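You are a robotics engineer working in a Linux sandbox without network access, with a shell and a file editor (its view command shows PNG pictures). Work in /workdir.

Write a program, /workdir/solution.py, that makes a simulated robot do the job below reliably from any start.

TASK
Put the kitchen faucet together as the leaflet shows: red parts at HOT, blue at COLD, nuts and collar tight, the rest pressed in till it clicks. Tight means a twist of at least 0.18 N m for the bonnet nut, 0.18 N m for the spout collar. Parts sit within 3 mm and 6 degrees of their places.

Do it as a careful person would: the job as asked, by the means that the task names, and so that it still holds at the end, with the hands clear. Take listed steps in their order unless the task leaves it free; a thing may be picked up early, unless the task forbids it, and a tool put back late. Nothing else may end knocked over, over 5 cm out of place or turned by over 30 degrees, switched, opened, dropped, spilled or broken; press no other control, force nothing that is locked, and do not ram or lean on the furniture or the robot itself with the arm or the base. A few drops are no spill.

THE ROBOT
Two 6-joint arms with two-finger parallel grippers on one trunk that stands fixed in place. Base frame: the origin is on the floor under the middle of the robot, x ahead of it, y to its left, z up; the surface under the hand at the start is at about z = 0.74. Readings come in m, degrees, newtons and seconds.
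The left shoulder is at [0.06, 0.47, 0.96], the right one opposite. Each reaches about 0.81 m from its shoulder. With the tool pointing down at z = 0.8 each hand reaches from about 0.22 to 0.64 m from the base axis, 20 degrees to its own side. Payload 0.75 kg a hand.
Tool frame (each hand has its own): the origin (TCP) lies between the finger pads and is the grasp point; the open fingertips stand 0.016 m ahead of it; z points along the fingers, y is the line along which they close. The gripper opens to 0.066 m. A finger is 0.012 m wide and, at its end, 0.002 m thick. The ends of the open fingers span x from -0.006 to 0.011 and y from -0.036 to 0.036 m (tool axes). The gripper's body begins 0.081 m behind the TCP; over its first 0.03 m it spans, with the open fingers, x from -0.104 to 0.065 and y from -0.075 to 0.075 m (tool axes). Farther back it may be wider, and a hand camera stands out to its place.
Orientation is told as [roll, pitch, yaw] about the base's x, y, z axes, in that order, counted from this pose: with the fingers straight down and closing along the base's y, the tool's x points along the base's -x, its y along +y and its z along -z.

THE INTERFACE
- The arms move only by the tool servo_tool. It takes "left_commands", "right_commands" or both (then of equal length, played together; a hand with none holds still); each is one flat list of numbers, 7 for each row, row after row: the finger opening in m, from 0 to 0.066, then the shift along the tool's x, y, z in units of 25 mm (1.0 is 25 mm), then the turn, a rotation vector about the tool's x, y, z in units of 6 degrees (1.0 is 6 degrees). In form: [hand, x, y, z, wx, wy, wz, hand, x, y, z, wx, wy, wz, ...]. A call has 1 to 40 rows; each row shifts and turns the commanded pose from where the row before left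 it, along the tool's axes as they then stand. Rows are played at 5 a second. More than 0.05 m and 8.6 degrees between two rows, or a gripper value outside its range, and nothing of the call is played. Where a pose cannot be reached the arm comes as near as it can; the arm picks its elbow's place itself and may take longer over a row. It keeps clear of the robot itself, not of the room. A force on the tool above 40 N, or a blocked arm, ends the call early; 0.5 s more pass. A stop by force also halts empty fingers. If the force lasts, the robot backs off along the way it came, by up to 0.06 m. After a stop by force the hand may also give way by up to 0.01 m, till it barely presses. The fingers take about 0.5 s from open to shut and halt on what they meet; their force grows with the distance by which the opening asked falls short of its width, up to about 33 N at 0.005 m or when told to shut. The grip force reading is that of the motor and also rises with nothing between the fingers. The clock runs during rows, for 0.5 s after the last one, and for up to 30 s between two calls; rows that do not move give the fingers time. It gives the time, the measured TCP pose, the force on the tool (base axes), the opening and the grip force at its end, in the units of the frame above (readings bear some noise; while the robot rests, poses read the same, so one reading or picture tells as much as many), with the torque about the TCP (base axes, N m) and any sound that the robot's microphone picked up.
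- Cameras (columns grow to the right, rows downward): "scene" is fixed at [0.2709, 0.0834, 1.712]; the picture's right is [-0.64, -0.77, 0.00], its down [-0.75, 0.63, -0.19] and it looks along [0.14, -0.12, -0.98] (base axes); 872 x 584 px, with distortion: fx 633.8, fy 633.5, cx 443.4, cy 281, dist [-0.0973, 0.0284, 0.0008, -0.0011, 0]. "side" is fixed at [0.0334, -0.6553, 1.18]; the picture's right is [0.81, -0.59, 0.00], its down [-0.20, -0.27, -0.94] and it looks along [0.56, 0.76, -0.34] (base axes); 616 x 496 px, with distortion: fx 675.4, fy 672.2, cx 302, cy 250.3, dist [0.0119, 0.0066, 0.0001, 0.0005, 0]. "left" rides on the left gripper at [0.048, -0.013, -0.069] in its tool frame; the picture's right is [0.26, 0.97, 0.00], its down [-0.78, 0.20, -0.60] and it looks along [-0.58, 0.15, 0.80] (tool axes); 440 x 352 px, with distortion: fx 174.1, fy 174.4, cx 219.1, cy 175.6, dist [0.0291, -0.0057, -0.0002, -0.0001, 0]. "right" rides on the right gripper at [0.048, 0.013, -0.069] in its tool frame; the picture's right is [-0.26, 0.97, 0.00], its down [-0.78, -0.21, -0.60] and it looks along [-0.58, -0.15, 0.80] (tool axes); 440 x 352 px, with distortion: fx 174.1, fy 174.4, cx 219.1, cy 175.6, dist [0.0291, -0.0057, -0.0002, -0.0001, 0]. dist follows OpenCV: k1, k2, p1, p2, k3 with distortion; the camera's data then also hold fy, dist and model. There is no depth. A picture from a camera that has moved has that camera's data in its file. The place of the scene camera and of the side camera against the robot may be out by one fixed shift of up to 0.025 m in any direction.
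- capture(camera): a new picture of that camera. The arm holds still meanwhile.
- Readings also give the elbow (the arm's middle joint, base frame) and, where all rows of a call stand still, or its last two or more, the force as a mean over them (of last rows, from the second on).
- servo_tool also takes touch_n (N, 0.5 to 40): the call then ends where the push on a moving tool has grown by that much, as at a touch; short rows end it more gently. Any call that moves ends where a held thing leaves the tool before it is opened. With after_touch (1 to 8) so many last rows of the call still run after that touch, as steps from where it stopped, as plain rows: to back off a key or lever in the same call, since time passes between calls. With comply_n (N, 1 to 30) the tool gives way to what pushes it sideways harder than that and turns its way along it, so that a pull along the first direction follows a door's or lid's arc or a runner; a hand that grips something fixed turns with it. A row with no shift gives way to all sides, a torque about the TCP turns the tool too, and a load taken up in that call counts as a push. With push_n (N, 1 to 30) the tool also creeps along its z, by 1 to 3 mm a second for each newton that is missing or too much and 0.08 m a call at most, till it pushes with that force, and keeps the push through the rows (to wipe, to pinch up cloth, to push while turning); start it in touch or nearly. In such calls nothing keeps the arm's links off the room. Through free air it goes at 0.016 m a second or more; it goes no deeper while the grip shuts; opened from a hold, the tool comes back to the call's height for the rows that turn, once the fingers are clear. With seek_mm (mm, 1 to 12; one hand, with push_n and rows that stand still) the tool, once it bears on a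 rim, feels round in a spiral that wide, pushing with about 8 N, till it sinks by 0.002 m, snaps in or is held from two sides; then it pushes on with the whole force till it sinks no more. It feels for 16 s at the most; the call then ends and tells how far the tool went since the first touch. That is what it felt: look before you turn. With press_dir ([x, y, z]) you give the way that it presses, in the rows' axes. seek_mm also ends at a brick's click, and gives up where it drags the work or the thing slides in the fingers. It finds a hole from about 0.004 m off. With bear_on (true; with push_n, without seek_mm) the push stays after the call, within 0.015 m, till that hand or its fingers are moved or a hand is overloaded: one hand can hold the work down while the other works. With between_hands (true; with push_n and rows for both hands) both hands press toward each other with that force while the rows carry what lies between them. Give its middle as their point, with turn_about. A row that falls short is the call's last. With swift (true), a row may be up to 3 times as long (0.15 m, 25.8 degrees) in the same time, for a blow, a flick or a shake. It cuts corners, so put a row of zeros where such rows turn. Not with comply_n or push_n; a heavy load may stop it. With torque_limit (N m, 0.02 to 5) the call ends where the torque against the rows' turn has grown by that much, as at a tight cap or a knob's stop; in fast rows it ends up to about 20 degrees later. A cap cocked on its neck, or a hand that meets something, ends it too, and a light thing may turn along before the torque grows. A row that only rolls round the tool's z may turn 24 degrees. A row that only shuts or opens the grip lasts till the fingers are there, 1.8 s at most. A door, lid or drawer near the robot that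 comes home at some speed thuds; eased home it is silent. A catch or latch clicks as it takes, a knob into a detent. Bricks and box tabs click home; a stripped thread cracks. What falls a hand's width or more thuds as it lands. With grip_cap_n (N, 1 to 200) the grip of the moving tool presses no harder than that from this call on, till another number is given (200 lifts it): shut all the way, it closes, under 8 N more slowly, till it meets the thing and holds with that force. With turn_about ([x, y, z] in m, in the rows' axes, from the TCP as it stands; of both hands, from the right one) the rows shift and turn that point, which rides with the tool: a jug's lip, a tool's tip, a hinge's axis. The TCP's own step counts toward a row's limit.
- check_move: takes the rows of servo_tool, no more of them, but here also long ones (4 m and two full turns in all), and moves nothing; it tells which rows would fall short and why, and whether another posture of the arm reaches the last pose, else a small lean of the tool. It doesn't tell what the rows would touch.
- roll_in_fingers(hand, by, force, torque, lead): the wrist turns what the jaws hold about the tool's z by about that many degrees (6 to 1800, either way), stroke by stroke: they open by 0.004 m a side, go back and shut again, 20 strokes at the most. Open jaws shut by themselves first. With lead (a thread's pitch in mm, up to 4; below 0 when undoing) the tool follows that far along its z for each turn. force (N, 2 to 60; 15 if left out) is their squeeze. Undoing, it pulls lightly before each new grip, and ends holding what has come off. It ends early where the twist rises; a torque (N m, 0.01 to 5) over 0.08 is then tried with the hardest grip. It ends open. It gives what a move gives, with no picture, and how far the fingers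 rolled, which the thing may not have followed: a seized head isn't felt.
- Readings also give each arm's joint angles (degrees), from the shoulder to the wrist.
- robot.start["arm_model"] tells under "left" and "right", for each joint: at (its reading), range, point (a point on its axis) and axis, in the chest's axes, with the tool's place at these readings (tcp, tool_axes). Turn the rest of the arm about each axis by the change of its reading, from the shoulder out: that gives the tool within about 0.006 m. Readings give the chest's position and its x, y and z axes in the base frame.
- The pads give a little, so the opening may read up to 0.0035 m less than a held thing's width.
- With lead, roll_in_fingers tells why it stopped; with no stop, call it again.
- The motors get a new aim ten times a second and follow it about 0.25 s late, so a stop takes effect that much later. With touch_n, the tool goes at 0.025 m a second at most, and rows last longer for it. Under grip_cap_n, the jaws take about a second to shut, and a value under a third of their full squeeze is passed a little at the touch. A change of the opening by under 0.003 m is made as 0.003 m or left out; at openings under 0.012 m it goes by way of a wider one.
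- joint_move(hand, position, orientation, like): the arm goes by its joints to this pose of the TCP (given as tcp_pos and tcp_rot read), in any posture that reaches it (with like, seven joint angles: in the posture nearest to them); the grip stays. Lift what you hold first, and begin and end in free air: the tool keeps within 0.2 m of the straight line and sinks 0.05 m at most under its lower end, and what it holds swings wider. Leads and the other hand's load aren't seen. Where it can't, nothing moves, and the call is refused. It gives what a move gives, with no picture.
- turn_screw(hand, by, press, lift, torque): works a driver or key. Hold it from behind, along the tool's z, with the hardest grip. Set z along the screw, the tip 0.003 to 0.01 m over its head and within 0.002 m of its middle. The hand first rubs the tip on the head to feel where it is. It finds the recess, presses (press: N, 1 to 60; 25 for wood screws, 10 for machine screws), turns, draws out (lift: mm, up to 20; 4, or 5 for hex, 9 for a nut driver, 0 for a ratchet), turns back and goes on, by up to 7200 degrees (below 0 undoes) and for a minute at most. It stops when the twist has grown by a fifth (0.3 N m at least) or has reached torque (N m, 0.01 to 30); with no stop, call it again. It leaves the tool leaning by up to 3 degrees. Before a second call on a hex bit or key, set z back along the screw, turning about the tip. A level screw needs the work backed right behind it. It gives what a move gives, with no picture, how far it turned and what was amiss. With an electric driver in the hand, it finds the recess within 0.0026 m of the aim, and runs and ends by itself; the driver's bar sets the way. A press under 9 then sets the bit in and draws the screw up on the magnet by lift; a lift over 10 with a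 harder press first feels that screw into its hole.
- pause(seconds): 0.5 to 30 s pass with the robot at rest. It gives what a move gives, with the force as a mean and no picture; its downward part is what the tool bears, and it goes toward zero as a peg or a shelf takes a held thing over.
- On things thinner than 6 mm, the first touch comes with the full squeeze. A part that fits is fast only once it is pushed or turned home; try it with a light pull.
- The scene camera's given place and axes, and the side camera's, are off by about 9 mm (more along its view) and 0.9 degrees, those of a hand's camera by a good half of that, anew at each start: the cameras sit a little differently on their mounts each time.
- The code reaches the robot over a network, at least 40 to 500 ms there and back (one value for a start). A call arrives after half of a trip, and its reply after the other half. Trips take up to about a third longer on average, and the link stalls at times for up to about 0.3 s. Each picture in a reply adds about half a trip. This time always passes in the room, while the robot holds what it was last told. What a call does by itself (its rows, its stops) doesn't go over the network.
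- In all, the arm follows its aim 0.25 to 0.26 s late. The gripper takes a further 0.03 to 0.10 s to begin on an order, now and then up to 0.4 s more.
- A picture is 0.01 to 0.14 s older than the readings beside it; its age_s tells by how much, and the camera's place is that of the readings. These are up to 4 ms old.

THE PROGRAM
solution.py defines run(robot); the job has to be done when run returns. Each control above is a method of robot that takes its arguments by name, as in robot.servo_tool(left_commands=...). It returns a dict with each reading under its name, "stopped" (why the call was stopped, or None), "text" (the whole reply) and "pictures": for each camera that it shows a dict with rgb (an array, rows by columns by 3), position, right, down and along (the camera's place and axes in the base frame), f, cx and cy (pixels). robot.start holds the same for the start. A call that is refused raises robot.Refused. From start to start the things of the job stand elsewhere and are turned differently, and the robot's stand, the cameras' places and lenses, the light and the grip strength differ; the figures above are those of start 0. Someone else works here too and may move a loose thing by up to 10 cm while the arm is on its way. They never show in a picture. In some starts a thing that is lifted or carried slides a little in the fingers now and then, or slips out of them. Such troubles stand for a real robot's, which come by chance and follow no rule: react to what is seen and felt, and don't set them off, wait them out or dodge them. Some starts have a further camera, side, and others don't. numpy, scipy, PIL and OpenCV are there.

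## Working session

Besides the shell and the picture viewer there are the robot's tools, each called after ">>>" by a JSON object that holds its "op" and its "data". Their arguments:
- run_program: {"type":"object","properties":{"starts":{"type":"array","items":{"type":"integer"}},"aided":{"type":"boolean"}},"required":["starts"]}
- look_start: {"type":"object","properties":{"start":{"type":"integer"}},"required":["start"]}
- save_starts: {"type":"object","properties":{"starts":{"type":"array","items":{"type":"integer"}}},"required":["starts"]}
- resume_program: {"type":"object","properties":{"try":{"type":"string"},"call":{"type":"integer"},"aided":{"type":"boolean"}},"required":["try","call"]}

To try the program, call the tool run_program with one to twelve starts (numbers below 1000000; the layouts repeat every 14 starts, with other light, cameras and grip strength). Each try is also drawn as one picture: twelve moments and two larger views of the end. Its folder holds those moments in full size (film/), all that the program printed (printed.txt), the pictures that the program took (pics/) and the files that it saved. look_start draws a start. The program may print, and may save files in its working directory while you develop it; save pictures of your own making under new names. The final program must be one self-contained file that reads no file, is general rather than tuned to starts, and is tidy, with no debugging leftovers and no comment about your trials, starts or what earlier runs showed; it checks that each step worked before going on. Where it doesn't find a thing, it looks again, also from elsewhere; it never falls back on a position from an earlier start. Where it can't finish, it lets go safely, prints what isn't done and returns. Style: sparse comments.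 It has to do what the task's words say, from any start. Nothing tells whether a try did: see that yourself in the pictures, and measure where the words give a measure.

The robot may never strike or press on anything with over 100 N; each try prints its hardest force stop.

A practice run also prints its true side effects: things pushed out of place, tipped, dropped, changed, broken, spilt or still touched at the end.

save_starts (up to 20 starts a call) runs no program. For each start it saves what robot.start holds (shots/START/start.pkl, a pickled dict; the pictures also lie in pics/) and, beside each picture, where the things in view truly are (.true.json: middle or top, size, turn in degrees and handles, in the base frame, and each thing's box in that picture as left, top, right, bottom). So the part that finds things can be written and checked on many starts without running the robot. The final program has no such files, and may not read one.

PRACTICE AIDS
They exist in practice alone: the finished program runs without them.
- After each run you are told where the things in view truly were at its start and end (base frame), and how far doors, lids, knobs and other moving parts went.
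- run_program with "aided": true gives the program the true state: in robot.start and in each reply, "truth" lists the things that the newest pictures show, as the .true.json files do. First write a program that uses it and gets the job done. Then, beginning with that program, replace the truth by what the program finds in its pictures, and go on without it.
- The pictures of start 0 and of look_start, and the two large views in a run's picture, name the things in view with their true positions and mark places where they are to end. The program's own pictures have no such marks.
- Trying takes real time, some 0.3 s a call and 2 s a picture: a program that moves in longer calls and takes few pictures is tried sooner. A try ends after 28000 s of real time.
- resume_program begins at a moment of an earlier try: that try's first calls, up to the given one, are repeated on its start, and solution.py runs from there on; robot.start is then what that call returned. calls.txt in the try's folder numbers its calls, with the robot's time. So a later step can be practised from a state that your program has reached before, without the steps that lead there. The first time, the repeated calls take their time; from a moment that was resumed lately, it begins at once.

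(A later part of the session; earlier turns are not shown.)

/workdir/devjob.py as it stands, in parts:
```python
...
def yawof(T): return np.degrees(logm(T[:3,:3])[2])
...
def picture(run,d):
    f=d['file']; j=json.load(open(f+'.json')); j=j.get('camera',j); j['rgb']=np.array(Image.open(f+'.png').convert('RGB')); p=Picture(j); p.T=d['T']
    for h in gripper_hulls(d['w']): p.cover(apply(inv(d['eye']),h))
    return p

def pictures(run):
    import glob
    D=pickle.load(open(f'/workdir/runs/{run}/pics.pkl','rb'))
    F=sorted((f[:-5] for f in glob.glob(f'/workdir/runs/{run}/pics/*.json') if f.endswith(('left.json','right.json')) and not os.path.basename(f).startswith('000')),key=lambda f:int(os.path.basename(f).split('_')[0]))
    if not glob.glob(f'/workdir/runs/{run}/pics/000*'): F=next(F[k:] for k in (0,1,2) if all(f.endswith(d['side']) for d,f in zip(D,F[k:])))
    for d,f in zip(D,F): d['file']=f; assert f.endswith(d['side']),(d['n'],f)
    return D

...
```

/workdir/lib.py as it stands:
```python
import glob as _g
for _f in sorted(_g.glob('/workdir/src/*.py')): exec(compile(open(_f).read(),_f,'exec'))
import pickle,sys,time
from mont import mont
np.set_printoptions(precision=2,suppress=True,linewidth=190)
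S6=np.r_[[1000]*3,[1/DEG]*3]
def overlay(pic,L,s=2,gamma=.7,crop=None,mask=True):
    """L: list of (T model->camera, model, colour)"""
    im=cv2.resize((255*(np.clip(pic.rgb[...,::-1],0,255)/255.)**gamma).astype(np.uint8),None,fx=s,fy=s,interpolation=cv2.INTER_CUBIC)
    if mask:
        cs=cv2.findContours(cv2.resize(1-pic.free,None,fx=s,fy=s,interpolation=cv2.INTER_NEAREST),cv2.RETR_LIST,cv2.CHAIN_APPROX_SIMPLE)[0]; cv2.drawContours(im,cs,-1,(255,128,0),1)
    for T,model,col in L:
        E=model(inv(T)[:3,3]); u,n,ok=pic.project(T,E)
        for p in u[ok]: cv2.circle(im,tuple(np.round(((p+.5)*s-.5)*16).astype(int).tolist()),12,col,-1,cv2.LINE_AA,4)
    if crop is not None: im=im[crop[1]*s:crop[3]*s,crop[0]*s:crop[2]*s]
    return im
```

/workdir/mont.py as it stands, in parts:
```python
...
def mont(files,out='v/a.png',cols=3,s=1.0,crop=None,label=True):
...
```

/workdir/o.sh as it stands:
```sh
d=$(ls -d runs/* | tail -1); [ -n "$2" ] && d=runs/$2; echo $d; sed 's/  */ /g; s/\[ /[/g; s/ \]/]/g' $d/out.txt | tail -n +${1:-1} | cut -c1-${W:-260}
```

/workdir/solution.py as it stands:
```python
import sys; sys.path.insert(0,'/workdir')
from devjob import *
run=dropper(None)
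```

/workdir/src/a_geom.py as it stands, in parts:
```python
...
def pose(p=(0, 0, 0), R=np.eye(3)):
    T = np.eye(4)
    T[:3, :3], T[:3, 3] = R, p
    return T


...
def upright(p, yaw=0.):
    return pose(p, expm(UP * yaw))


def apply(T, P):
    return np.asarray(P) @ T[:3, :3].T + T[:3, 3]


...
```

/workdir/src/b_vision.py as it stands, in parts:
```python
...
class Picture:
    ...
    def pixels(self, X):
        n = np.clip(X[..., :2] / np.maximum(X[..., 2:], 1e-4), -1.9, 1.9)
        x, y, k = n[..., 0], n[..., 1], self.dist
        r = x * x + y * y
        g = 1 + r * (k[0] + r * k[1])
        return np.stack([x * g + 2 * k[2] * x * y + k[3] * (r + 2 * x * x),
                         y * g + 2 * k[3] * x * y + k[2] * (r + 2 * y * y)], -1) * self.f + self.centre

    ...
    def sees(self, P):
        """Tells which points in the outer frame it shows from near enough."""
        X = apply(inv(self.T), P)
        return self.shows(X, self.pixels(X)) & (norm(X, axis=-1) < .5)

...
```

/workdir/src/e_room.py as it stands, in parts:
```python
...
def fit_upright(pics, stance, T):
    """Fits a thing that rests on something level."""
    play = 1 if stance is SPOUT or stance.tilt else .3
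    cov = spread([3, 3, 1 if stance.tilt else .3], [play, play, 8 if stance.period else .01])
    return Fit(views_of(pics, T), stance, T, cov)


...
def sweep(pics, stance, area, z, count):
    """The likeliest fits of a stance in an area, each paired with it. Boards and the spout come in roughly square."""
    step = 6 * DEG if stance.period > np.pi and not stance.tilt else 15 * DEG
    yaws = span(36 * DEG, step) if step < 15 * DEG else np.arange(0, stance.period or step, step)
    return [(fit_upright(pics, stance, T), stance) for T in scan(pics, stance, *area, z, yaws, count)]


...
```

>>> {"op": "run_program", "data": {"starts": [340,341,342,343,344,345,346,347], "aided": true}}

```text
start 340: the program ran to its end; ended at 1513 s after 577 calls; force stops 4, the hardest at 40 N; side effects: faucet bushing on the floor; picture: runs/065_start340/film.png
truly, at the start (base frame, m): red valve cartridge middle [0.427, 0.263, 0.772], turned -92.0 degrees; blue valve cartridge middle [0.482, 0.261, 0.772], turned -92.0 degrees; spout bushing middle [0.4, -0.285, 0.778], turned -77.0 degrees; bonnet nut middle [0.355, 0.243, 0.749], turned -87.0 degrees; bonnet nut middle [0.275, 0.027, 0.749], turned -88.0 degrees; cross handle middle [0.384, -0.053, 0.756], turned -113.0 degrees; cross handle middle [0.319, -0.234, 0.756], turned -56.0 degrees; red index button middle [0.531, 0.259, 0.76], turned -92.0 degrees; blue index button middle [0.576, 0.257, 0.76], turned -92.0 degrees; spout collar middle [0.421, 0.155, 0.752], turned -89.0 degrees; gooseneck spout middle [0.485, -0.231, 0.852], turned -77.0 degrees; spout board middle [0.471, -0.253, 0.762], turned -77.0 degrees; cartridge board middle [0.499, 0.26, 0.749], turned -92.0 degrees
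truly, at the end (base frame, m): red valve cartridge middle [0.425, 0.266, 0.772], turned -92.0 degrees; blue valve cartridge middle [0.359, 0.036, 0.768], turned 15.0 degrees; spout bushing middle [0.07, -0.421, 0.012], turned 137.0 degrees; bonnet nut middle [0.355, 0.243, 0.749], turned -87.0 degrees; bonnet nut middle [0.275, 0.027, 0.749], turned -88.0 degrees; cross handle middle [0.384, -0.053, 0.756], turned -113.0 degrees; cross handle middle [0.319, -0.234, 0.756], turned -56.0 degrees; red index button middle [0.29, -0.053, 0.748], turned -136.0 degrees; blue index button middle [0.315, 0.09, 0.748], turned -78.0 degrees; spout collar middle [0.421, 0.155, 0.752], turned -89.0 degrees; gooseneck spout middle [0.483, -0.231, 0.852], turned -78.0 degrees; spout board middle [0.468, -0.252, 0.762], turned -78.0 degrees; cartridge board middle [0.497, 0.264, 0.749], turned -92.0 degrees
0 spout bushing fuse 31 at [-135.2 -196.6 911.0] -> FAIL dev: enough surveys 523s [-113 -282 819]t0 [-439 -422 12]t86 [-460 -459 26]t115
2 blue cartridge fuse 28 at [-107.5 93.9 809.6] -> OK 288s [-109 87 753]t84
9 red button fuse 28 at None -> OK 49s [-217 -51 777]t0 [-217 -52 750]t1 [-218 -51 749]t1
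10 blue button fuse 18 at [-19.6 166.3 830.4] -> OK 529s [10 201 748]t39

start 341: the program ran to its end; ended at 1793 s after 715 calls; force stops 2, the hardest at 40 N; side effects: none; picture: runs/065_start341/film.png
truly, at the start (base frame, m): red valve cartridge middle [0.399, 0.231, 0.772], turned -84.0 degrees; blue valve cartridge middle [0.453, 0.236, 0.772], turned -84.0 degrees; spout bushing middle [0.397, -0.25, 0.778], turned -88.0 degrees; bonnet nut middle [0.309, 0.246, 0.749], turned -77.0 degrees; bonnet nut middle [0.314, 0.146, 0.749], turned -72.0 degrees; cross handle middle [0.413, 0.045, 0.756], turned -101.0 degrees; cross handle middle [0.358, -0.063, 0.756], turned -107.0 degrees; red index button middle [0.503, 0.241, 0.76], turned -84.0 degrees; blue index button middle [0.548, 0.246, 0.76], turned -84.0 degrees; spout collar middle [0.331, 0.059, 0.752], turned -89.0 degrees; gooseneck spout middle [0.49, -0.212, 0.852], turned -88.0 degrees; spout board middle [0.473, -0.231, 0.762], turned -88.0 degrees; cartridge board middle [0.471, 0.238, 0.749], turned -84.0 degrees
truly, at the end (base frame, m): red valve cartridge middle [0.397, 0.231, 0.772], turned -84.0 degrees; blue valve cartridge middle [0.292, -0.007, 0.768], turned -135.0 degrees; spout bushing middle [0.397, -0.25, 0.778], turned -88.0 degrees; bonnet nut middle [0.309, 0.246, 0.749], turned -77.0 degrees; bonnet nut middle [0.314, 0.146, 0.749], turned -72.0 degrees; cross handle middle [0.373, 0.068, 0.756], turned 156.0 degrees; cross handle middle [0.358, -0.063, 0.756], turned -107.0 degrees; red index button middle [0.384, 0.007, 0.748], turned -119.0 degrees; blue index button middle [0.292, -0.081, 0.748], turned 32.0 degrees; spout collar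 middle [0.32, 0.066, 0.752], turned -92.0 degrees; gooseneck spout middle [0.49, -0.212, 0.852], turned -88.0 degrees; spout board middle [0.473, -0.231, 0.762], turned -88.0 degrees; cartridge board middle [0.469, 0.239, 0.749], turned -84.0 degrees
7 cross handle fuse 12 at [-102.9 65.2 823.8] -> OK 888s [-100 48 794]t0 [-151 -63 756]t0 [-156 38 763]t140
2 blue cartridge fuse 9 at [-54.4 217.7 771.3] -> OK 260s [-58 236 772]t0
9 red button fuse 30 at None -> OK 51s [-125 6 752]t0 [-126 7 748]t0 [-126 7 779]t0
10 blue button fuse 33 at [-90.4 32.8 812.9] -> OK 504s [-102 103 749]t68

start 342: the program ran to its end; ended at 1772 s after 736 calls; force stops 10, the hardest at 43 N; side effects: none; picture: runs/065_start342/film.png
truly, at the start (base frame, m): red valve cartridge middle [0.424, 0.249, 0.772], turned -96.0 degrees; blue valve cartridge middle [0.479, 0.244, 0.772], turned -96.0 degrees; spout bushing middle [0.451, -0.301, 0.778], turned -69.0 degrees; bonnet nut middle [0.431, 0.135, 0.749], turned -101.0 degrees; bonnet nut middle [0.29, 0.086, 0.749], turned -59.0 degrees; cross handle middle [0.371, -0.064, 0.756], turned -94.0 degrees; cross handle middle [0.338, -0.18, 0.756], turned -34.0 degrees; red index button middle [0.529, 0.238, 0.76], turned -96.0 degrees; blue index button middle [0.574, 0.234, 0.76], turned -96.0 degrees; spout collar middle [0.41, 0.062, 0.752], turned -65.0 degrees; gooseneck spout middle [0.527, -0.236, 0.852], turned -69.0 degrees; cartridge board middle [0.496, 0.242, 0.749], turned -96.0 degrees; spout board middle [0.516, -0.259, 0.762], turned -69.0 degrees
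truly, at the end (base frame, m): red valve cartridge middle [0.425, 0.25, 0.772], turned -96.0 degrees; blue valve cartridge middle [0.289, -0.094, 0.768], turned -119.0 degrees; spout bushing middle [0.451, -0.301, 0.778], turned -69.0 degrees; bonnet nut middle [0.431, 0.135, 0.749], turned -101.0 degrees; bonnet nut middle [0.29, 0.086, 0.749], turned -59.0 degrees; cross handle middle [0.371, -0.064, 0.756], turned -94.0 degrees; cross handle middle [0.338, -0.18, 0.756], turned -34.0 degrees; red index button middle [0.508, 0.102, 0.835], turned -108.0 degrees; blue index button middle [0.389, 0.145, 0.748], turned -104.0 degrees; spout collar middle [0.339, 0.111, 0.752], turned -70.0 degrees; gooseneck spout middle [0.527, -0.236, 0.852], turned -69.0 degrees; cartridge board middle [0.497, 0.242, 0.749], turned -96.0 degrees; spout board middle [0.516, -0.259, 0.762], turned -69.0 degrees
3 spout collar fuse 6 at [-99.8 61.5 780.0] -> OK 222s [-102 58 789]t1 [-103 57 788]t1 [-150 20 780]t2
2 blue cartridge fuse 5 at [-29.7 245.0 786.1] -> OK 249s [-218 -97 772]t1 [-218 -97 776]t1 [-219 -20 795]t1
9 red button fuse 24 at [-1.1 101.0 902.5] -> FAIL dev: enough surveys 560s [-2 102 835]t101
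10 blue button fuse 33 at [-81.8 69.5 843.1] -> FAIL blue button: given up 619s [-195 12 750]t90

start 343: the program ran to its end; ended at 1465 s after 591 calls; force stops 0; side effects: none; picture: runs/065_start343/film.png
truly, at the start (base frame, m): red valve cartridge middle [0.416, 0.275, 0.772], turned -102.0 degrees; blue valve cartridge middle [0.47, 0.264, 0.772], turned -102.0 degrees; spout bushing middle [0.399, -0.24, 0.778], turned -97.0 degrees; bonnet nut middle [0.396, 0.153, 0.749], turned -125.0 degrees; bonnet nut middle [0.39, 0.073, 0.749], turned -67.0 degrees; cross handle middle [0.378, -0.045, 0.756], turned -78.0 degrees; cross handle middle [0.307, -0.146, 0.756], turned -65.0 degrees; red index button middle [0.519, 0.254, 0.76], turned -102.0 degrees; blue index button middle [0.563, 0.245, 0.76], turned -102.0 degrees; spout collar middle [0.297, -0.029, 0.752], turned -119.0 degrees; gooseneck spout middle [0.497, -0.218, 0.852], turned -97.0 degrees; spout board middle [0.477, -0.234, 0.762], turned -97.0 degrees; cartridge board middle [0.487, 0.26, 0.749], turned -102.0 degrees
truly, at the end (base frame, m): red valve cartridge middle [0.304, 0.051, 0.768], turned 26.0 degrees; blue valve cartridge middle [0.47, 0.263, 0.772], turned -101.0 degrees; spout bushing middle [0.399, -0.24, 0.778], turned -97.0 degrees; bonnet nut middle [0.396, 0.167, 0.758], turned 157.0 degrees; bonnet nut middle [0.428, 0.038, 0.749], turned -69.0 degrees; cross handle middle [0.378, -0.045, 0.756], turned -78.0 degrees; cross handle middle [0.307, -0.146, 0.756], turned -65.0 degrees; red index button middle [0.359, 0.02, 0.748], turned -135.0 degrees; blue index button middle [0.371, 0.094, 0.748], turned -57.0 degrees; spout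 collar middle [0.297, -0.029, 0.752], turned -119.0 degrees; gooseneck spout middle [0.497, -0.218, 0.852], turned -97.0 degrees; spout board middle [0.477, -0.234, 0.762], turned -97.0 degrees; cartridge board middle [0.487, 0.26, 0.749], turned -101.0 degrees
0 spout bushing fuse 12 at None -> FAIL dev: enough surveys 603s [-111 -240 778]t0
1 red cartridge fuse 23 at [-49.0 136.8 860.2] -> OK 261s [-129 205 783]t85 [-193 139 769]t14 [-193 140 777]t14
9 red button fuse 27 at None -> OK 38s [-151 20 748]t0 [-151 20 778]t0 [-152 21 748]t0
10 blue button fuse 29 at [-147.7 149.3 780.6] -> OK 444s [-214 104 750]t90

start 344: the program ran to its end; ended at 1616 s after 643 calls; force stops 2, the hardest at 40 N; side effects: none; picture: runs/065_start344/film.png
truly, at the start (base frame, m): red valve cartridge middle [0.415, 0.28, 0.772], turned -89.0 degrees; blue valve cartridge middle [0.47, 0.281, 0.772], turned -89.0 degrees; spout bushing middle [0.345, -0.274, 0.778], turned -92.0 degrees; bonnet nut middle [0.349, 0.188, 0.749], turned -97.0 degrees; bonnet nut middle [0.29, 0.046, 0.749], turned -72.0 degrees; cross handle middle [0.416, 0.013, 0.756], turned -74.0 degrees; cross handle middle [0.307, -0.061, 0.756], turned -65.0 degrees; red index button middle [0.52, 0.282, 0.76], turned -89.0 degrees; blue index button middle [0.565, 0.283, 0.76], turned -89.0 degrees; spout collar middle [0.396, 0.118, 0.752], turned -66.0 degrees; gooseneck spout middle [0.441, -0.243, 0.852], turned -92.0 degrees; spout board middle [0.422, -0.261, 0.762], turned -92.0 degrees; cartridge board middle [0.487, 0.281, 0.749], turned -89.0 degrees
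truly, at the end (base frame, m): red valve cartridge middle [0.347, 0.006, 0.768], turned -105.0 degrees; blue valve cartridge middle [0.467, 0.281, 0.772], turned -89.0 degrees; spout bushing middle [0.384, -0.111, 0.754], turned 169.0 degrees; bonnet nut middle [0.352, 0.193, 0.749], turned -88.0 degrees; bonnet nut middle [0.29, 0.046, 0.749], turned -72.0 degrees; cross handle middle [0.416, 0.013, 0.756], turned -74.0 degrees; cross handle middle [0.307, -0.061, 0.756], turned -65.0 degrees; red index button middle [0.68, 0.25, 0.749], turned -179.0 degrees; blue index button middle [0.387, -0.049, 0.748], turned 48.0 degrees; spout collar middle [0.396, 0.118, 0.752], turned -66.0 degrees; gooseneck spout middle [0.441, -0.243, 0.852], turned -92.0 degrees; spout board middle [0.421, -0.26, 0.762], turned -92.0 degrees; cartridge board middle [0.485, 0.281, 0.749], turned -89.0 degrees
0 spout bushing fuse 14 at [-217.4 -281.5 863.8] -> OK 384s [-127 -108 765]t16 [-127 -109 764]t16 [-127 -109 765]t16
1 red cartridge fuse 5 at [-99.0 278.7 784.0] -> OK 204s [-98 280 772]t0
9 red button fuse 21 at [7.9 134.1 880.7] -> FAIL dev: enough surveys 527s [170 250 749]t90
10 blue button fuse 19 at [-41.3 214.9 841.0] -> OK 378s [-178 148 750]t90

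start 345: the program ran to its end; ended at 1578 s after 591 calls; force stops 3, the hardest at 53 N; side effects: faucet handle0 on the floor; faucet button1 broken; picture: runs/065_start345/film.png
truly, at the start (base frame, m): red valve cartridge middle [0.416, 0.257, 0.772], turned -92.0 degrees; blue valve cartridge middle [0.47, 0.255, 0.772], turned -92.0 degrees; spout bushing middle [0.4, -0.236, 0.778], turned -85.0 degrees; bonnet nut middle [0.427, 0.128, 0.749], turned -73.0 degrees; bonnet nut middle [0.337, 0.136, 0.749], turned -77.0 degrees; cross handle middle [0.342, -0.071, 0.756], turned -118.0 degrees; cross handle middle [0.3, -0.219, 0.756], turned -69.0 degrees; red index button middle [0.52, 0.252, 0.76], turned -92.0 degrees; blue index button middle [0.565, 0.251, 0.76], turned -92.0 degrees; spout collar middle [0.405, 0.016, 0.752], turned -69.0 degrees; gooseneck spout middle [0.491, -0.194, 0.852], turned -85.0 degrees; spout board middle [0.474, -0.213, 0.762], turned -85.0 degrees; cartridge board middle [0.488, 0.254, 0.749], turned -92.0 degrees; faucet leaflet middle [0.715, 0.017, 0.873], turned -89.0 degrees
truly, at the end (base frame, m): 
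7 cross handle fuse 29 at [-4.6 93.5 881.7] -> FAIL dev: enough surveys 525s 
2 blue cartridge fuse 20 at [-98.3 140.2 818.8] -> OK 389s 
9 red button fuse 29 at None -> OK 44s 
10 blue button fuse 10 at [48.9 233.7 798.0] -> FAIL dev: enough surveys 471s

start 346: the program ran to its end; ended at 1549 s after 611 calls; force stops 0; side effects: faucet button0 on the floor; picture: runs/065_start346/film.png
truly, at the start (base frame, m): red valve cartridge middle [0.432, 0.237, 0.772], turned -83.0 degrees; blue valve cartridge middle [0.486, 0.244, 0.772], turned -83.0 degrees; spout bushing middle [0.453, -0.255, 0.778], turned -88.0 degrees; bonnet nut middle [0.326, 0.236, 0.749], turned -86.0 degrees; bonnet nut middle [0.32, 0.078, 0.749], turned -104.0 degrees; cross handle middle [0.392, -0.086, 0.756], turned -108.0 degrees; cross handle middle [0.316, -0.23, 0.756], turned -106.0 degrees; red index button middle [0.536, 0.25, 0.76], turned -83.0 degrees; blue index button middle [0.58, 0.256, 0.76], turned -83.0 degrees; spout collar middle [0.418, 0.1, 0.752], turned -91.0 degrees; gooseneck spout middle [0.546, -0.217, 0.852], turned -88.0 degrees; spout board middle [0.529, -0.236, 0.762], turned -88.0 degrees; cartridge board middle [0.503, 0.246, 0.749], turned -83.0 degrees
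truly, at the end (base frame, m): red valve cartridge middle [0.36, -0.042, 0.753], turned -123.0 degrees; blue valve cartridge middle [0.484, 0.244, 0.772], turned -82.0 degrees; spout bushing middle [0.53, 0.016, 0.752], turned 176.0 degrees; bonnet nut middle [0.326, 0.236, 0.749], turned -86.0 degrees; bonnet nut middle [0.32, 0.078, 0.749], turned -104.0 degrees; cross handle middle [0.392, -0.086, 0.756], turned -107.0 degrees; cross handle middle [0.316, -0.23, 0.756], turned -106.0 degrees; red index button middle [0.19, 0.154, 0.01], turned -98.0 degrees; blue index button middle [0.385, 0.025, 0.748], turned -73.0 degrees; spout collar middle [0.418, 0.099, 0.752], turned -91.0 degrees; gooseneck spout middle [0.546, -0.217, 0.852], turned -88.0 degrees; cartridge board middle [0.501, 0.247, 0.749], turned -82.0 degrees; spout board middle [0.529, -0.235, 0.762], turned -88.0 degrees
0 spout bushing fuse 27 at [-39.9 -96.3 873.7] -> OK 335s [-154 8 762]t2 [-154 8 785]t3 [-155 10 754]t0
1 red cartridge fuse 20 at [-57.7 115.7 868.9] -> OK 287s [-128 140 753]t84
9 red button fuse 24 at [-1.8 105.0 899.3] -> FAIL dev: enough surveys 562s [-320 154 10]t90
10 blue button fuse 20 at [-6.6 186.2 867.0] -> OK 246s [3 193 748]t0

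start 347: the program ran to its end; ended at 1798 s after 651 calls; force stops 0; side effects: none; picture: runs/065_start347/film.png
truly, at the start (base frame, m): red valve cartridge middle [0.4, 0.24, 0.772], turned -93.0 degrees; blue valve cartridge middle [0.455, 0.238, 0.772], turned -93.0 degrees; spout bushing middle [0.353, -0.278, 0.778], turned -88.0 degrees; bonnet nut middle [0.414, 0.086, 0.749], turned -97.0 degrees; bonnet nut middle [0.307, 0.006, 0.749], turned -70.0 degrees; cross handle middle [0.407, -0.078, 0.756], turned -75.0 degrees; cross handle middle [0.316, -0.15, 0.756], turned -89.0 degrees; red index button middle [0.505, 0.235, 0.76], turned -93.0 degrees; blue index button middle [0.55, 0.233, 0.76], turned -93.0 degrees; spout collar middle [0.41, 0.02, 0.752], turned -56.0 degrees; gooseneck spout middle [0.446, -0.241, 0.852], turned -88.0 degrees; spout board middle [0.428, -0.259, 0.762], turned -88.0 degrees; cartridge board middle [0.473, 0.237, 0.749], turned -93.0 degrees; faucet leaflet middle [0.719, 0.031, 0.873], turned -94.0 degrees
truly, at the end (base frame, m): red valve cartridge middle [0.401, 0.241, 0.772], turned -92.0 degrees; blue valve cartridge middle [0.315, -0.064, 0.768], turned -60.0 degrees; spout bushing middle [0.353, -0.278, 0.778], turned -88.0 degrees; bonnet nut middle [0.414, 0.086, 0.749], turned -97.0 degrees; bonnet nut middle [0.307, 0.006, 0.749], turned -70.0 degrees; cross handle middle [-0.057, -0.205, 0.062], turned 1.0 degrees; cross handle middle [0.316, -0.15, 0.756], turned -89.0 degrees; red index button middle [0.329, 0.079, 0.748], turned -65.0 degrees; blue index button middle [0.385, -0.093, 0.748], turned -102.0 degrees; spout collar middle [0.41, 0.02, 0.752], turned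 -57.0 degrees; gooseneck spout middle [0.446, -0.241, 0.852], turned -88.0 degrees; spout board middle [0.428, -0.259, 0.762], turned -88.0 degrees; cartridge board middle [0.473, 0.237, 0.749], turned -92.0 degrees
7 cross handle fuse 24 at [-40.7 16.7 869.0] -> FAIL dev: enough surveys 599s [-193 -150 756]t0 [-566 -205 62]t180
2 blue cartridge fuse 22 at [-172.0 166.3 816.0] -> OK 379s [-224 201 753]t84
9 red button fuse 24 at [0.9 103.4 901.4] -> OK 394s [-4 238 799]t1 [25 151 800]t90
10 blue button fuse 16 at [-64.8 214.0 810.4] -> OK 292s [-22 218 766]t0 [42 234 800]t0
```

```bash
cd /workdir; cp old/solution_064.py solution.py; W=230 sh o.sh 1 065_start343 | grep -v "way \|TRUTH" | sed -n 1,45p
```

```text
runs/065_start343
39 t81 stock 16 pics: cartridge board [-22.4 260.0 740.3], spout board [-44.6 -232.5 740.4], spout [42.2 -224.5 742.1], bonnet nut [-114.1 153.2 740.3], bonnet nut [-120.3 73.4 740.4], spout collar [-213.0 -29.2 739.9], cross hand
39 t81 B [-509.7 -0.5 0.0] 0.0
39 t81 STEP 0 spout bushing
45 t125 EXAMINE spout bushing 3 views -> stance 120 tilt 136 [-48.1 -82.4 819.4] | true-est [-62.5 -158.0 -55.4] yaw -7 tilt 0
45 t125 pick right spout bushing [-48.1 -82.4 819.4] az 177 lean 26 strain 4.4
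48 t145 TROUBLE spout bushing: the spout bushing isn't in its place
82 t224 stock 16 pics: cartridge board [-22.4 260.1 740.3], spout board [-33.0 -233.9 740.3], spout [42.8 -224.6 742.0], bonnet nut [-120.2 73.4 740.1], bonnet nut [-114.0 153.3 740.2], spout collar [-213.0 -29.3 740.0], cross han
88 t267 EXAMINE spout bushing 3 views -> stance 180 tilt 179 [-46.8 -97.8 819.6] | true-est [-63.9 -142.6 -55.6] yaw -7 tilt 0
88 t267 pick right spout bushing [-46.8 -97.8 819.6] az -180 lean 51 strain 6.5
91 t287 locate reg[-0.3 -0.6 -0.1] q 0.22 s 29 alt [] d [-0.4 0.6 -0.0] | true-est [-64.3 -143.2 -55.8] yaw -7 tilt 0
93 t289 TROUBLE spout bushing: the spout bushing isn't in its place
127 t370 stock 16 pics: cartridge board [-22.1 259.9 740.5], spout board [-26.7 -235.0 740.3], spout [45.5 -225.2 742.1], bonnet nut [-120.0 73.2 740.4], bonnet nut [-113.9 153.3 740.4], spout collar [-212.7 -29.2 740.4], cross ha
133 t414 EXAMINE spout bushing 3 views -> stance 150 tilt 142 [-39.7 -102.3 814.3] | true-est [-70.9 -138.1 -50.3] yaw -7 tilt 0
133 t414 pick right spout bushing [-39.7 -102.3 814.3] az 180 lean 32 strain 4.8
135 t430 locate reg[-0.0 0.1 -0.0] q 0.25 s 33 alt [] d [0.9 -0.4 2.6] | true-est [-72.0 -138.2 -50.2] yaw -7 tilt 0
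137 t432 locate reg[0.1 0.0 0.3] q 0.24 s 32 alt [] d [0.5 -0.2 1.8] | true-est [-72.7 -138.2 -50.2] yaw -7 tilt 0
139 t434 locate reg[0.1 0.1 -0.4] q 0.23 s 30 alt [] d [0.4 -0.6 1.7] | true-est [-73.4 -138.6 -50.1] yaw -7 tilt 0
143 t442 grip r F[-0.3 -0.4 1.6] Mz 0.00 w 0.0 2.6 
145 t445 TROUBLE spout bushing: the spout bushing isn't in its place
179 t524 stock 16 pics: cartridge board [-22.4 259.9 740.3], spout board [-32.9 -234.7 739.9], spout [44.8 -225.0 742.0], bonnet nut [-113.9 153.1 740.2], bonnet nut [-120.2 73.5 740.0], spout collar [-213.0 -28.9 740.2], cross ha
185 t567 EXAMINE spout bushing 3 views -> stance 150 tilt 152 [-38.0 -89.2 814.1] | true-est [-72.7 -151.1 -50.1] yaw -7 tilt 0
185 t567 pick right spout bushing [-38.0 -89.2 814.1] az -176 lean 43 strain 6.2
188 t588 locate reg[-0.3 0.0 -0.2] q 0.31 s 41 alt [] d [0.2 1.2 1.3] | true-est [-72.7 -149.9 -50.2] yaw -7 tilt 0
190 t589 locate reg[0.2 0.0 0.2] q 0.35 s 47 alt [] d [1.5 0.6 3.8] | true-est [-74.3 -149.0 -50.4] yaw -7 tilt 0
194 t594 locate reg[-0.2 0.1 0.0] q 0.30 s 39 alt [] d [0.8 0.5 2.6] | true-est [-75.2 -148.2 -50.8] yaw -7 tilt 0
198 t601 grip r F[-0.9 -1.3 1.8] Mz -0.09 w 0.0 14.1 
200 t605 TROUBLE spout bushing: the spout bushing isn't in its place
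234 t684 stock 16 pics: cartridge board [-22.6 259.9 740.5], spout board [-33.0 -234.6 740.0], spout [42.6 -224.3 742.0], bonnet nut [-114.1 153.4 740.5], bonnet nut [-120.2 73.2 740.3], spout collar [-212.8 -29.1 740.2], cross ha
234 t684 RESULT 0 spout bushing fuse 12 at None -> FAIL dev: enough surveys 603s [-111 -240 778]t0
235 t718 STEP 1 red cartridge
235 t718 pick left red cartridge [-93.8 274.8 744.2] az -27 lean 20 strain 0.3
237 t724 locate reg- q 0.71 s 93 alt [7.3] d [-2.0 -0.3 -0.0] | true-est [2.0 -0.2 -0.2] yaw -12 tilt 0
239 t726 locate reg- q 0.65 s 85 alt [] d [-0.2 -0.2 -0.0] | true-est [2.2 -0.0 -0.3] yaw -12 tilt 0
241 t728 locate reg- q 0.64 s 83 alt [] d [-0.4 0.1 -0.0] | true-est [2.5 -0.2 -0.3] yaw -12 tilt 0
243 t732 grip l F[-3.1 1.5 1.5] Mz 0.02 w 14.5 29.9 
246 t735 inspect reg- q 0.55 s 56 d [-1.3 0.0 -0.0 -0.2 -0.1 0.1] w 14.5 foot[-96.0 170.4 -51.5] tilt[0.0 -0.3] | true-est [2.2 -0.4 -0.5] yaw -12 tilt 1
248 t742 STOP dev drop 
249 t743 TROUBLE red cartridge: dev drop
251 t747 SAVED ck_d1.pkl call 251
284 t818 stock 16 pics: cartridge board [-22.7 259.3 740.4], spout board [-32.9 -234.3 740.3], spout [41.7 -224.4 742.0], bonnet nut [-120.2 73.3 740.5], bonnet nut [-114.2 152.9 740.5], spout collar [-212.9 -29.2 740.3], cross ha
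291 t868 EXAMINE red cartridge 3 views -> stance 84 tilt 84 [-150.2 195.3 750.1] | true centre [-121.8 194.7 753.0] tilt 84
291 t868 pick left red cartridge [-150.2 195.3 750.1] az -2 lean 28 strain 8.1
293 t882 locate reg- q 0.60 s 197 alt [] d [0.7 0.3 -0.0] | true centre [-121.8 194.7 753.0] tilt 84
296 t885 locate reg- q 0.50 s 158 alt [] d [-0.1 -0.0 -0.0] | true centre [-121.8 194.7 753.0] tilt 84
```

```bash
cd /workdir && W=200 sh o.sh 1 065_start345 | grep -v "way " | awk '/STEP 7/,/STEP 2/' | cut -c1-200 | head -30; echo ......; W=200 sh o.sh 1 065_start345 | grep -v "way " | awk '/STEP 10/,/END/' | head -60
```

```text
39 t82 STEP 7 cross handle
39 t82 pick left cross handle [-167.5 -71.5 739.9] az -72 lean 20 strain 0.3
42 t112 locate reg- q 0.52 s 71 alt [3.8] d [0.1 0.1 -0.2] | true-est [0.2 0.3 0.1] yaw -28 tilt 0
44 t113 locate reg- q 0.46 s 61 alt [] d [0.1 -0.2 -0.2] | true-est [0.0 0.3 0.0] yaw -28 tilt 0
46 t115 locate reg- q 0.58 s 76 alt [] d [-0.2 0.4 0.8] | true-est [0.5 0.4 0.1] yaw -28 tilt 0
50 t121 grip l F[4.0 -7.1 0.1] Mz 0.05 w 27.7 32.6 
53 t124 inspect reg- q 0.55 s 63 d [0.3 0.1 -1.1 -0.4 -0.3 -0.8] w 27.5 foot[-170.5 31.5 -57.6] tilt[0.0 0.3] yaw 64.0 | true-est [1.1 -0.9 -1.4] yaw -28 tilt 2
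55 t132 STOP dev drop thud
56 t133 TROUBLE cross handle: dev drop
58 t136 SAVED ck_d7.pkl call 58
89 t204 stock 15 pics: cartridge board [-21.9 253.8 740.5], spout board [-35.0 -213.2 740.3], spout [36.6 -188.7 742.0], bonnet nut [-172.3 135.8 740.1], bonnet nut [-82.5 127.8 740.2], spout collar [
89 t204 TRUTH red valve cartridge [-93.3 257.0 772.0] t0, blue valve cartridge [-39.3 255.0 772.0] t0, spout bushing [-109.4 -236.0 778.0] t0, bonnet nut [-82.3 128.0 749.0] t0, bonnet nut [-172.3 136
96 t253 TROUBLE cross handle: the cross handle isn't in its place
129 t336 stock 16 pics: cartridge board [-21.8 253.3 740.7], spout board [-35.0 -213.0 740.5], spout [37.7 -188.7 742.0], bonnet nut [-172.2 135.7 740.0], bonnet nut [-82.4 127.6 740.2], spout collar 
129 t336 TRUTH 
136 t380 TROUBLE cross handle: the cross handle isn't in its place
169 t463 stock 16 pics: cartridge board [-21.7 253.5 740.6], spout board [-35.1 -213.1 740.5], spout [37.6 -189.4 742.1], bonnet nut [-172.1 135.9 740.0], bonnet nut [-82.6 127.7 740.3], spout collar 
169 t463 TRUTH 
176 t512 EXAMINE cross handle 3 views -> stance 30 tilt 23 [-50.3 115.2 805.8] | true-est [-159.1 -334.2 -65.8] yaw 21 tilt 0
176 t512 pick left cross handle [-50.3 115.2 805.8] az -16 lean 20 strain 0.6
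178 t526 locate reg[0.3 -0.1 -0.2] q 0.26 s 55 alt [] d [-0.7 1.2 -1.5] | true-est [-159.7 -335.5 -65.6] yaw 21 tilt 0
180 t528 locate reg[-0.1 -0.0 0.3] q 0.24 s 51 alt [] d [-0.4 0.0 1.3] | true-est [-159.5 -335.8 -65.8] yaw 21 tilt 0
183 t531 TROUBLE cross handle: the cross handle isn't in its place
218 t606 stock 16 pics: cartridge board [-21.7 253.3 740.7], spout board [-35.2 -213.1 740.4], spout [37.1 -188.4 742.1], bonnet nut [-172.3 135.8 740.0], bonnet nut [-82.4 127.7 740.2], spout collar 
218 t606 TRUTH 
218 t606 RESULT 7 cross handle fuse 29 at [-4.6 93.5 881.7] -> FAIL dev: enough surveys 525s 
219 t640 STEP 2 blue cartridge
......
421 t1073 STEP 10 blue button
421 t1073 pick left cross handle [50.2 246.2 768.8] az -103 lean 37 strain 2.0
423 t1092 TROUBLE blue button: the cross handle isn't in its place
456 t1166 stock 16 pics: cartridge board [-22.6 253.8 740.9], spout board [-35.1 -213.3 740.4], spout [36.7 -188.8 742.0], bonnet nut [-172.9 135.5 740.0], bonnet nut [-82.6 127.8 740.2], spout collar
456 t1166 TRUTH 
456 t1166 pick left blue button [55.2 251.2 753.1] az -17 lean 10 strain 3.8
459 t1205 locate reg- q 0.85 s 34 alt [9.0] d [0.7 -0.4 0.0] | true-est [-0.2 0.2 -0.1] yaw -2 tilt 0
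461 t1206 locate reg- q 0.90 s 36 alt [] d [-0.2 0.1 -0.0] | true-est [-0.0 0.0 -0.2] yaw -2 tilt 0
467 t1212 locate reg- q 0.61 s 25 alt [] d [0.4 -0.3 -0.0] | true-est [-0.4 0.3 -0.2] yaw -2 tilt 0
469 t1216 grip l F[-8.0 4.3 1.8] Mz 0.06 w 17.2 32.5 
472 t1220 inspect reg- q 0.84 s 19 d [0.5 0.0 -0.7 -0.0 -0.0 0.0] w 17.2 foot[54.8 147.4 -43.1] tilt[0.1 0.2] | true-est [0.8 2.0 -38.9] yaw -2 tilt 0
472 t1220 set_down [-126.7 7.4 740.0] tilt 0
474 t1224 STOP dev drop 
475 t1225 TROUBLE blue button: dev drop
477 t1228 SAVED ck_d10.pkl call 477
510 t1301 stock 16 pics: cartridge board [-33.3 253.8 740.6], spout board [-35.0 -213.2 740.5], spout [37.5 -188.3 742.1], bonnet nut [-173.3 135.6 740.1], bonnet nut [-82.5 127.7 740.2], cross handle
510 t1301 TRUTH 
544 t1407 stock 32 pics: cartridge board [-33.2 253.7 740.9], spout board [-35.1 -213.2 740.7], spout [38.0 -188.5 742.3], bonnet nut [-173.3 135.7 740.0], bonnet nut [-82.5 127.7 740.4], cross handle
544 t1407 TRUTH 
551 t1456 EXAMINE blue button 3 views -> stance 90 tilt 87 [-132.2 140.1 753.9] | true-est [187.9 110.8 -0.9] yaw -2 tilt 0
551 t1456 pick left blue button [-132.2 140.1 753.9] az 45 lean 49 strain 11.6
553 t1466 locate reg- q 0.32 s 18 alt [] d [0.4 0.9 -0.0] | true-est [188.1 112.1 -0.3] yaw -2 tilt 0
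555 t1468 TROUBLE blue button: the blue button isn't in its place
590 t1544 stock 16 pics: cartridge board [-33.2 253.9 740.7], spout board [-35.1 -213.1 740.4], spout [36.8 -188.5 742.1], bonnet nut [-173.4 135.7 740.0], bonnet nut [-82.5 127.8 740.4], cross handle
590 t1544 TRUTH 
590 t1544 RESULT 10 blue button fuse 10 at [48.9 233.7 798.0] -> FAIL dev: enough surveys 471s 
591 t1578 END
```

```bash
cd /workdir && cat > t132.py <<'E'
from devjob import *
run='065_start343'; D=pictures(run)
class RB: n=0; Refused=Trouble
pics=[picture(run,d) for d in D[:18] if 'ok' in d][:16]
print([ (d['n'],d['side'][0],d.get('ok')) for d in D[:20]])
B=pose([-.5097,-.0005,0]); Tb=upright(apply(B,[.477,-.234,.74]),-7*DEG); Tbu=upright(apply(B,[.399,-.24,.764]),0)
ims=[]
for p in pics:
    X=apply(inv(p.T),Tbu[:3,3]+.02*UP)
    if p.sees(Tbu[:3,3]+.02*UP):
        u=p.pixels(X).astype(int); f=fit_upright([p],BUSHING,Tbu); print(u,norm(X).round(2),f.quality,f.support)
        im=overlay(p,[],3,mask=False); im=cv2.copyMakeBorder(im,200,200,200,200,0); ims.append(im[u[1]*3+50:u[1]*3+350,u[0]*3+50:u[0]*3+350])
f=fit_upright(pics,BUSHING,Tbu); print('all',f.quality,f.support,f.T[:3,3]*1000)
f=fit_upright(pics,SPOUT_BOARD,Tb); print('board',f.quality,f.support,f.T[:3,3]*1000,yawof(f.T))
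for f,_ in sweep(pics,SPOUT_BOARD,ZONES[SPOUT_BOARD],TABLE,5): print(' sweep',f.quality,f.support,f.T[:3,3]*1000,yawof(f.T))
for f,_ in sweep(pics,BUSHING,Tbu[:2,3]+VICINITY,.764,3): print(' bush',f.quality,f.support,f.T[:3,3]*1000)
mont(ims,cols=4)
E
python t132.py
```

```text
[(6, 'l', None), (7, 'l', True), (9, 'l', True), (11, 'l', True), (13, 'l', True), (15, 'l', True), (17, 'l', True), (19, 'l', True), (21, 'l', True), (24, 'r', None), (25, 'r', True), (27, 'r', True), (29, 'r', True), (31, 'r', True), (33, 'r', True), (35, 'r', True), (37, 'r', True), (39, 'r', True), (41, 'r', True), (43, 'r', True)]
[191 247] 0.4 0.8918499954103103 90.96869953185166
[132  88] 0.36 0.8135019892224321 82.97720290068807
[249  47] 0.32 0.9729548788063208 96.32253300182576
[184 134] 0.35 0.8805678247884141 89.81791812841824
[183 172] 0.29 0.834533214727576 85.12238790221275
all 0.8167784981885267 478.6321999384766 [-110.45 -239.85  764.25]
board 0.8165395738732973 569.9446225635616 [ -32.61 -233.78  740.67] -7.280592855549509
 sweep 0.6971125342540279 471.24807315572286 [ -44.48 -232.28  740.65] -7.317572090526739
 sweep 0.6626859330582774 465.2055250069107 [ -28.07 -234.39  740.64] -7.326176092545519
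 sweep 0.574384289213379 379.0936308808302 [ -76.49 -228.2   740.53] -7.208866356290893
 sweep 0.5801254313001142 367.21939801297225 [  -1.3  -237.84  740.48] -7.328701986872117
 sweep 0.4907593263314748 309.1783755888291 [  19.94 -240.64  740.37] -7.4539426597920855
 bush 0.8167784981885267 478.6321999384766 [-110.45 -239.85  764.25]
 bush 0.13061812257727468 90.12650457831953 [ -79.97 -250.2   764.07]
 bush 0.15784956921366428 112.07319414170163 [ -91.18 -228.83  764.04]
```

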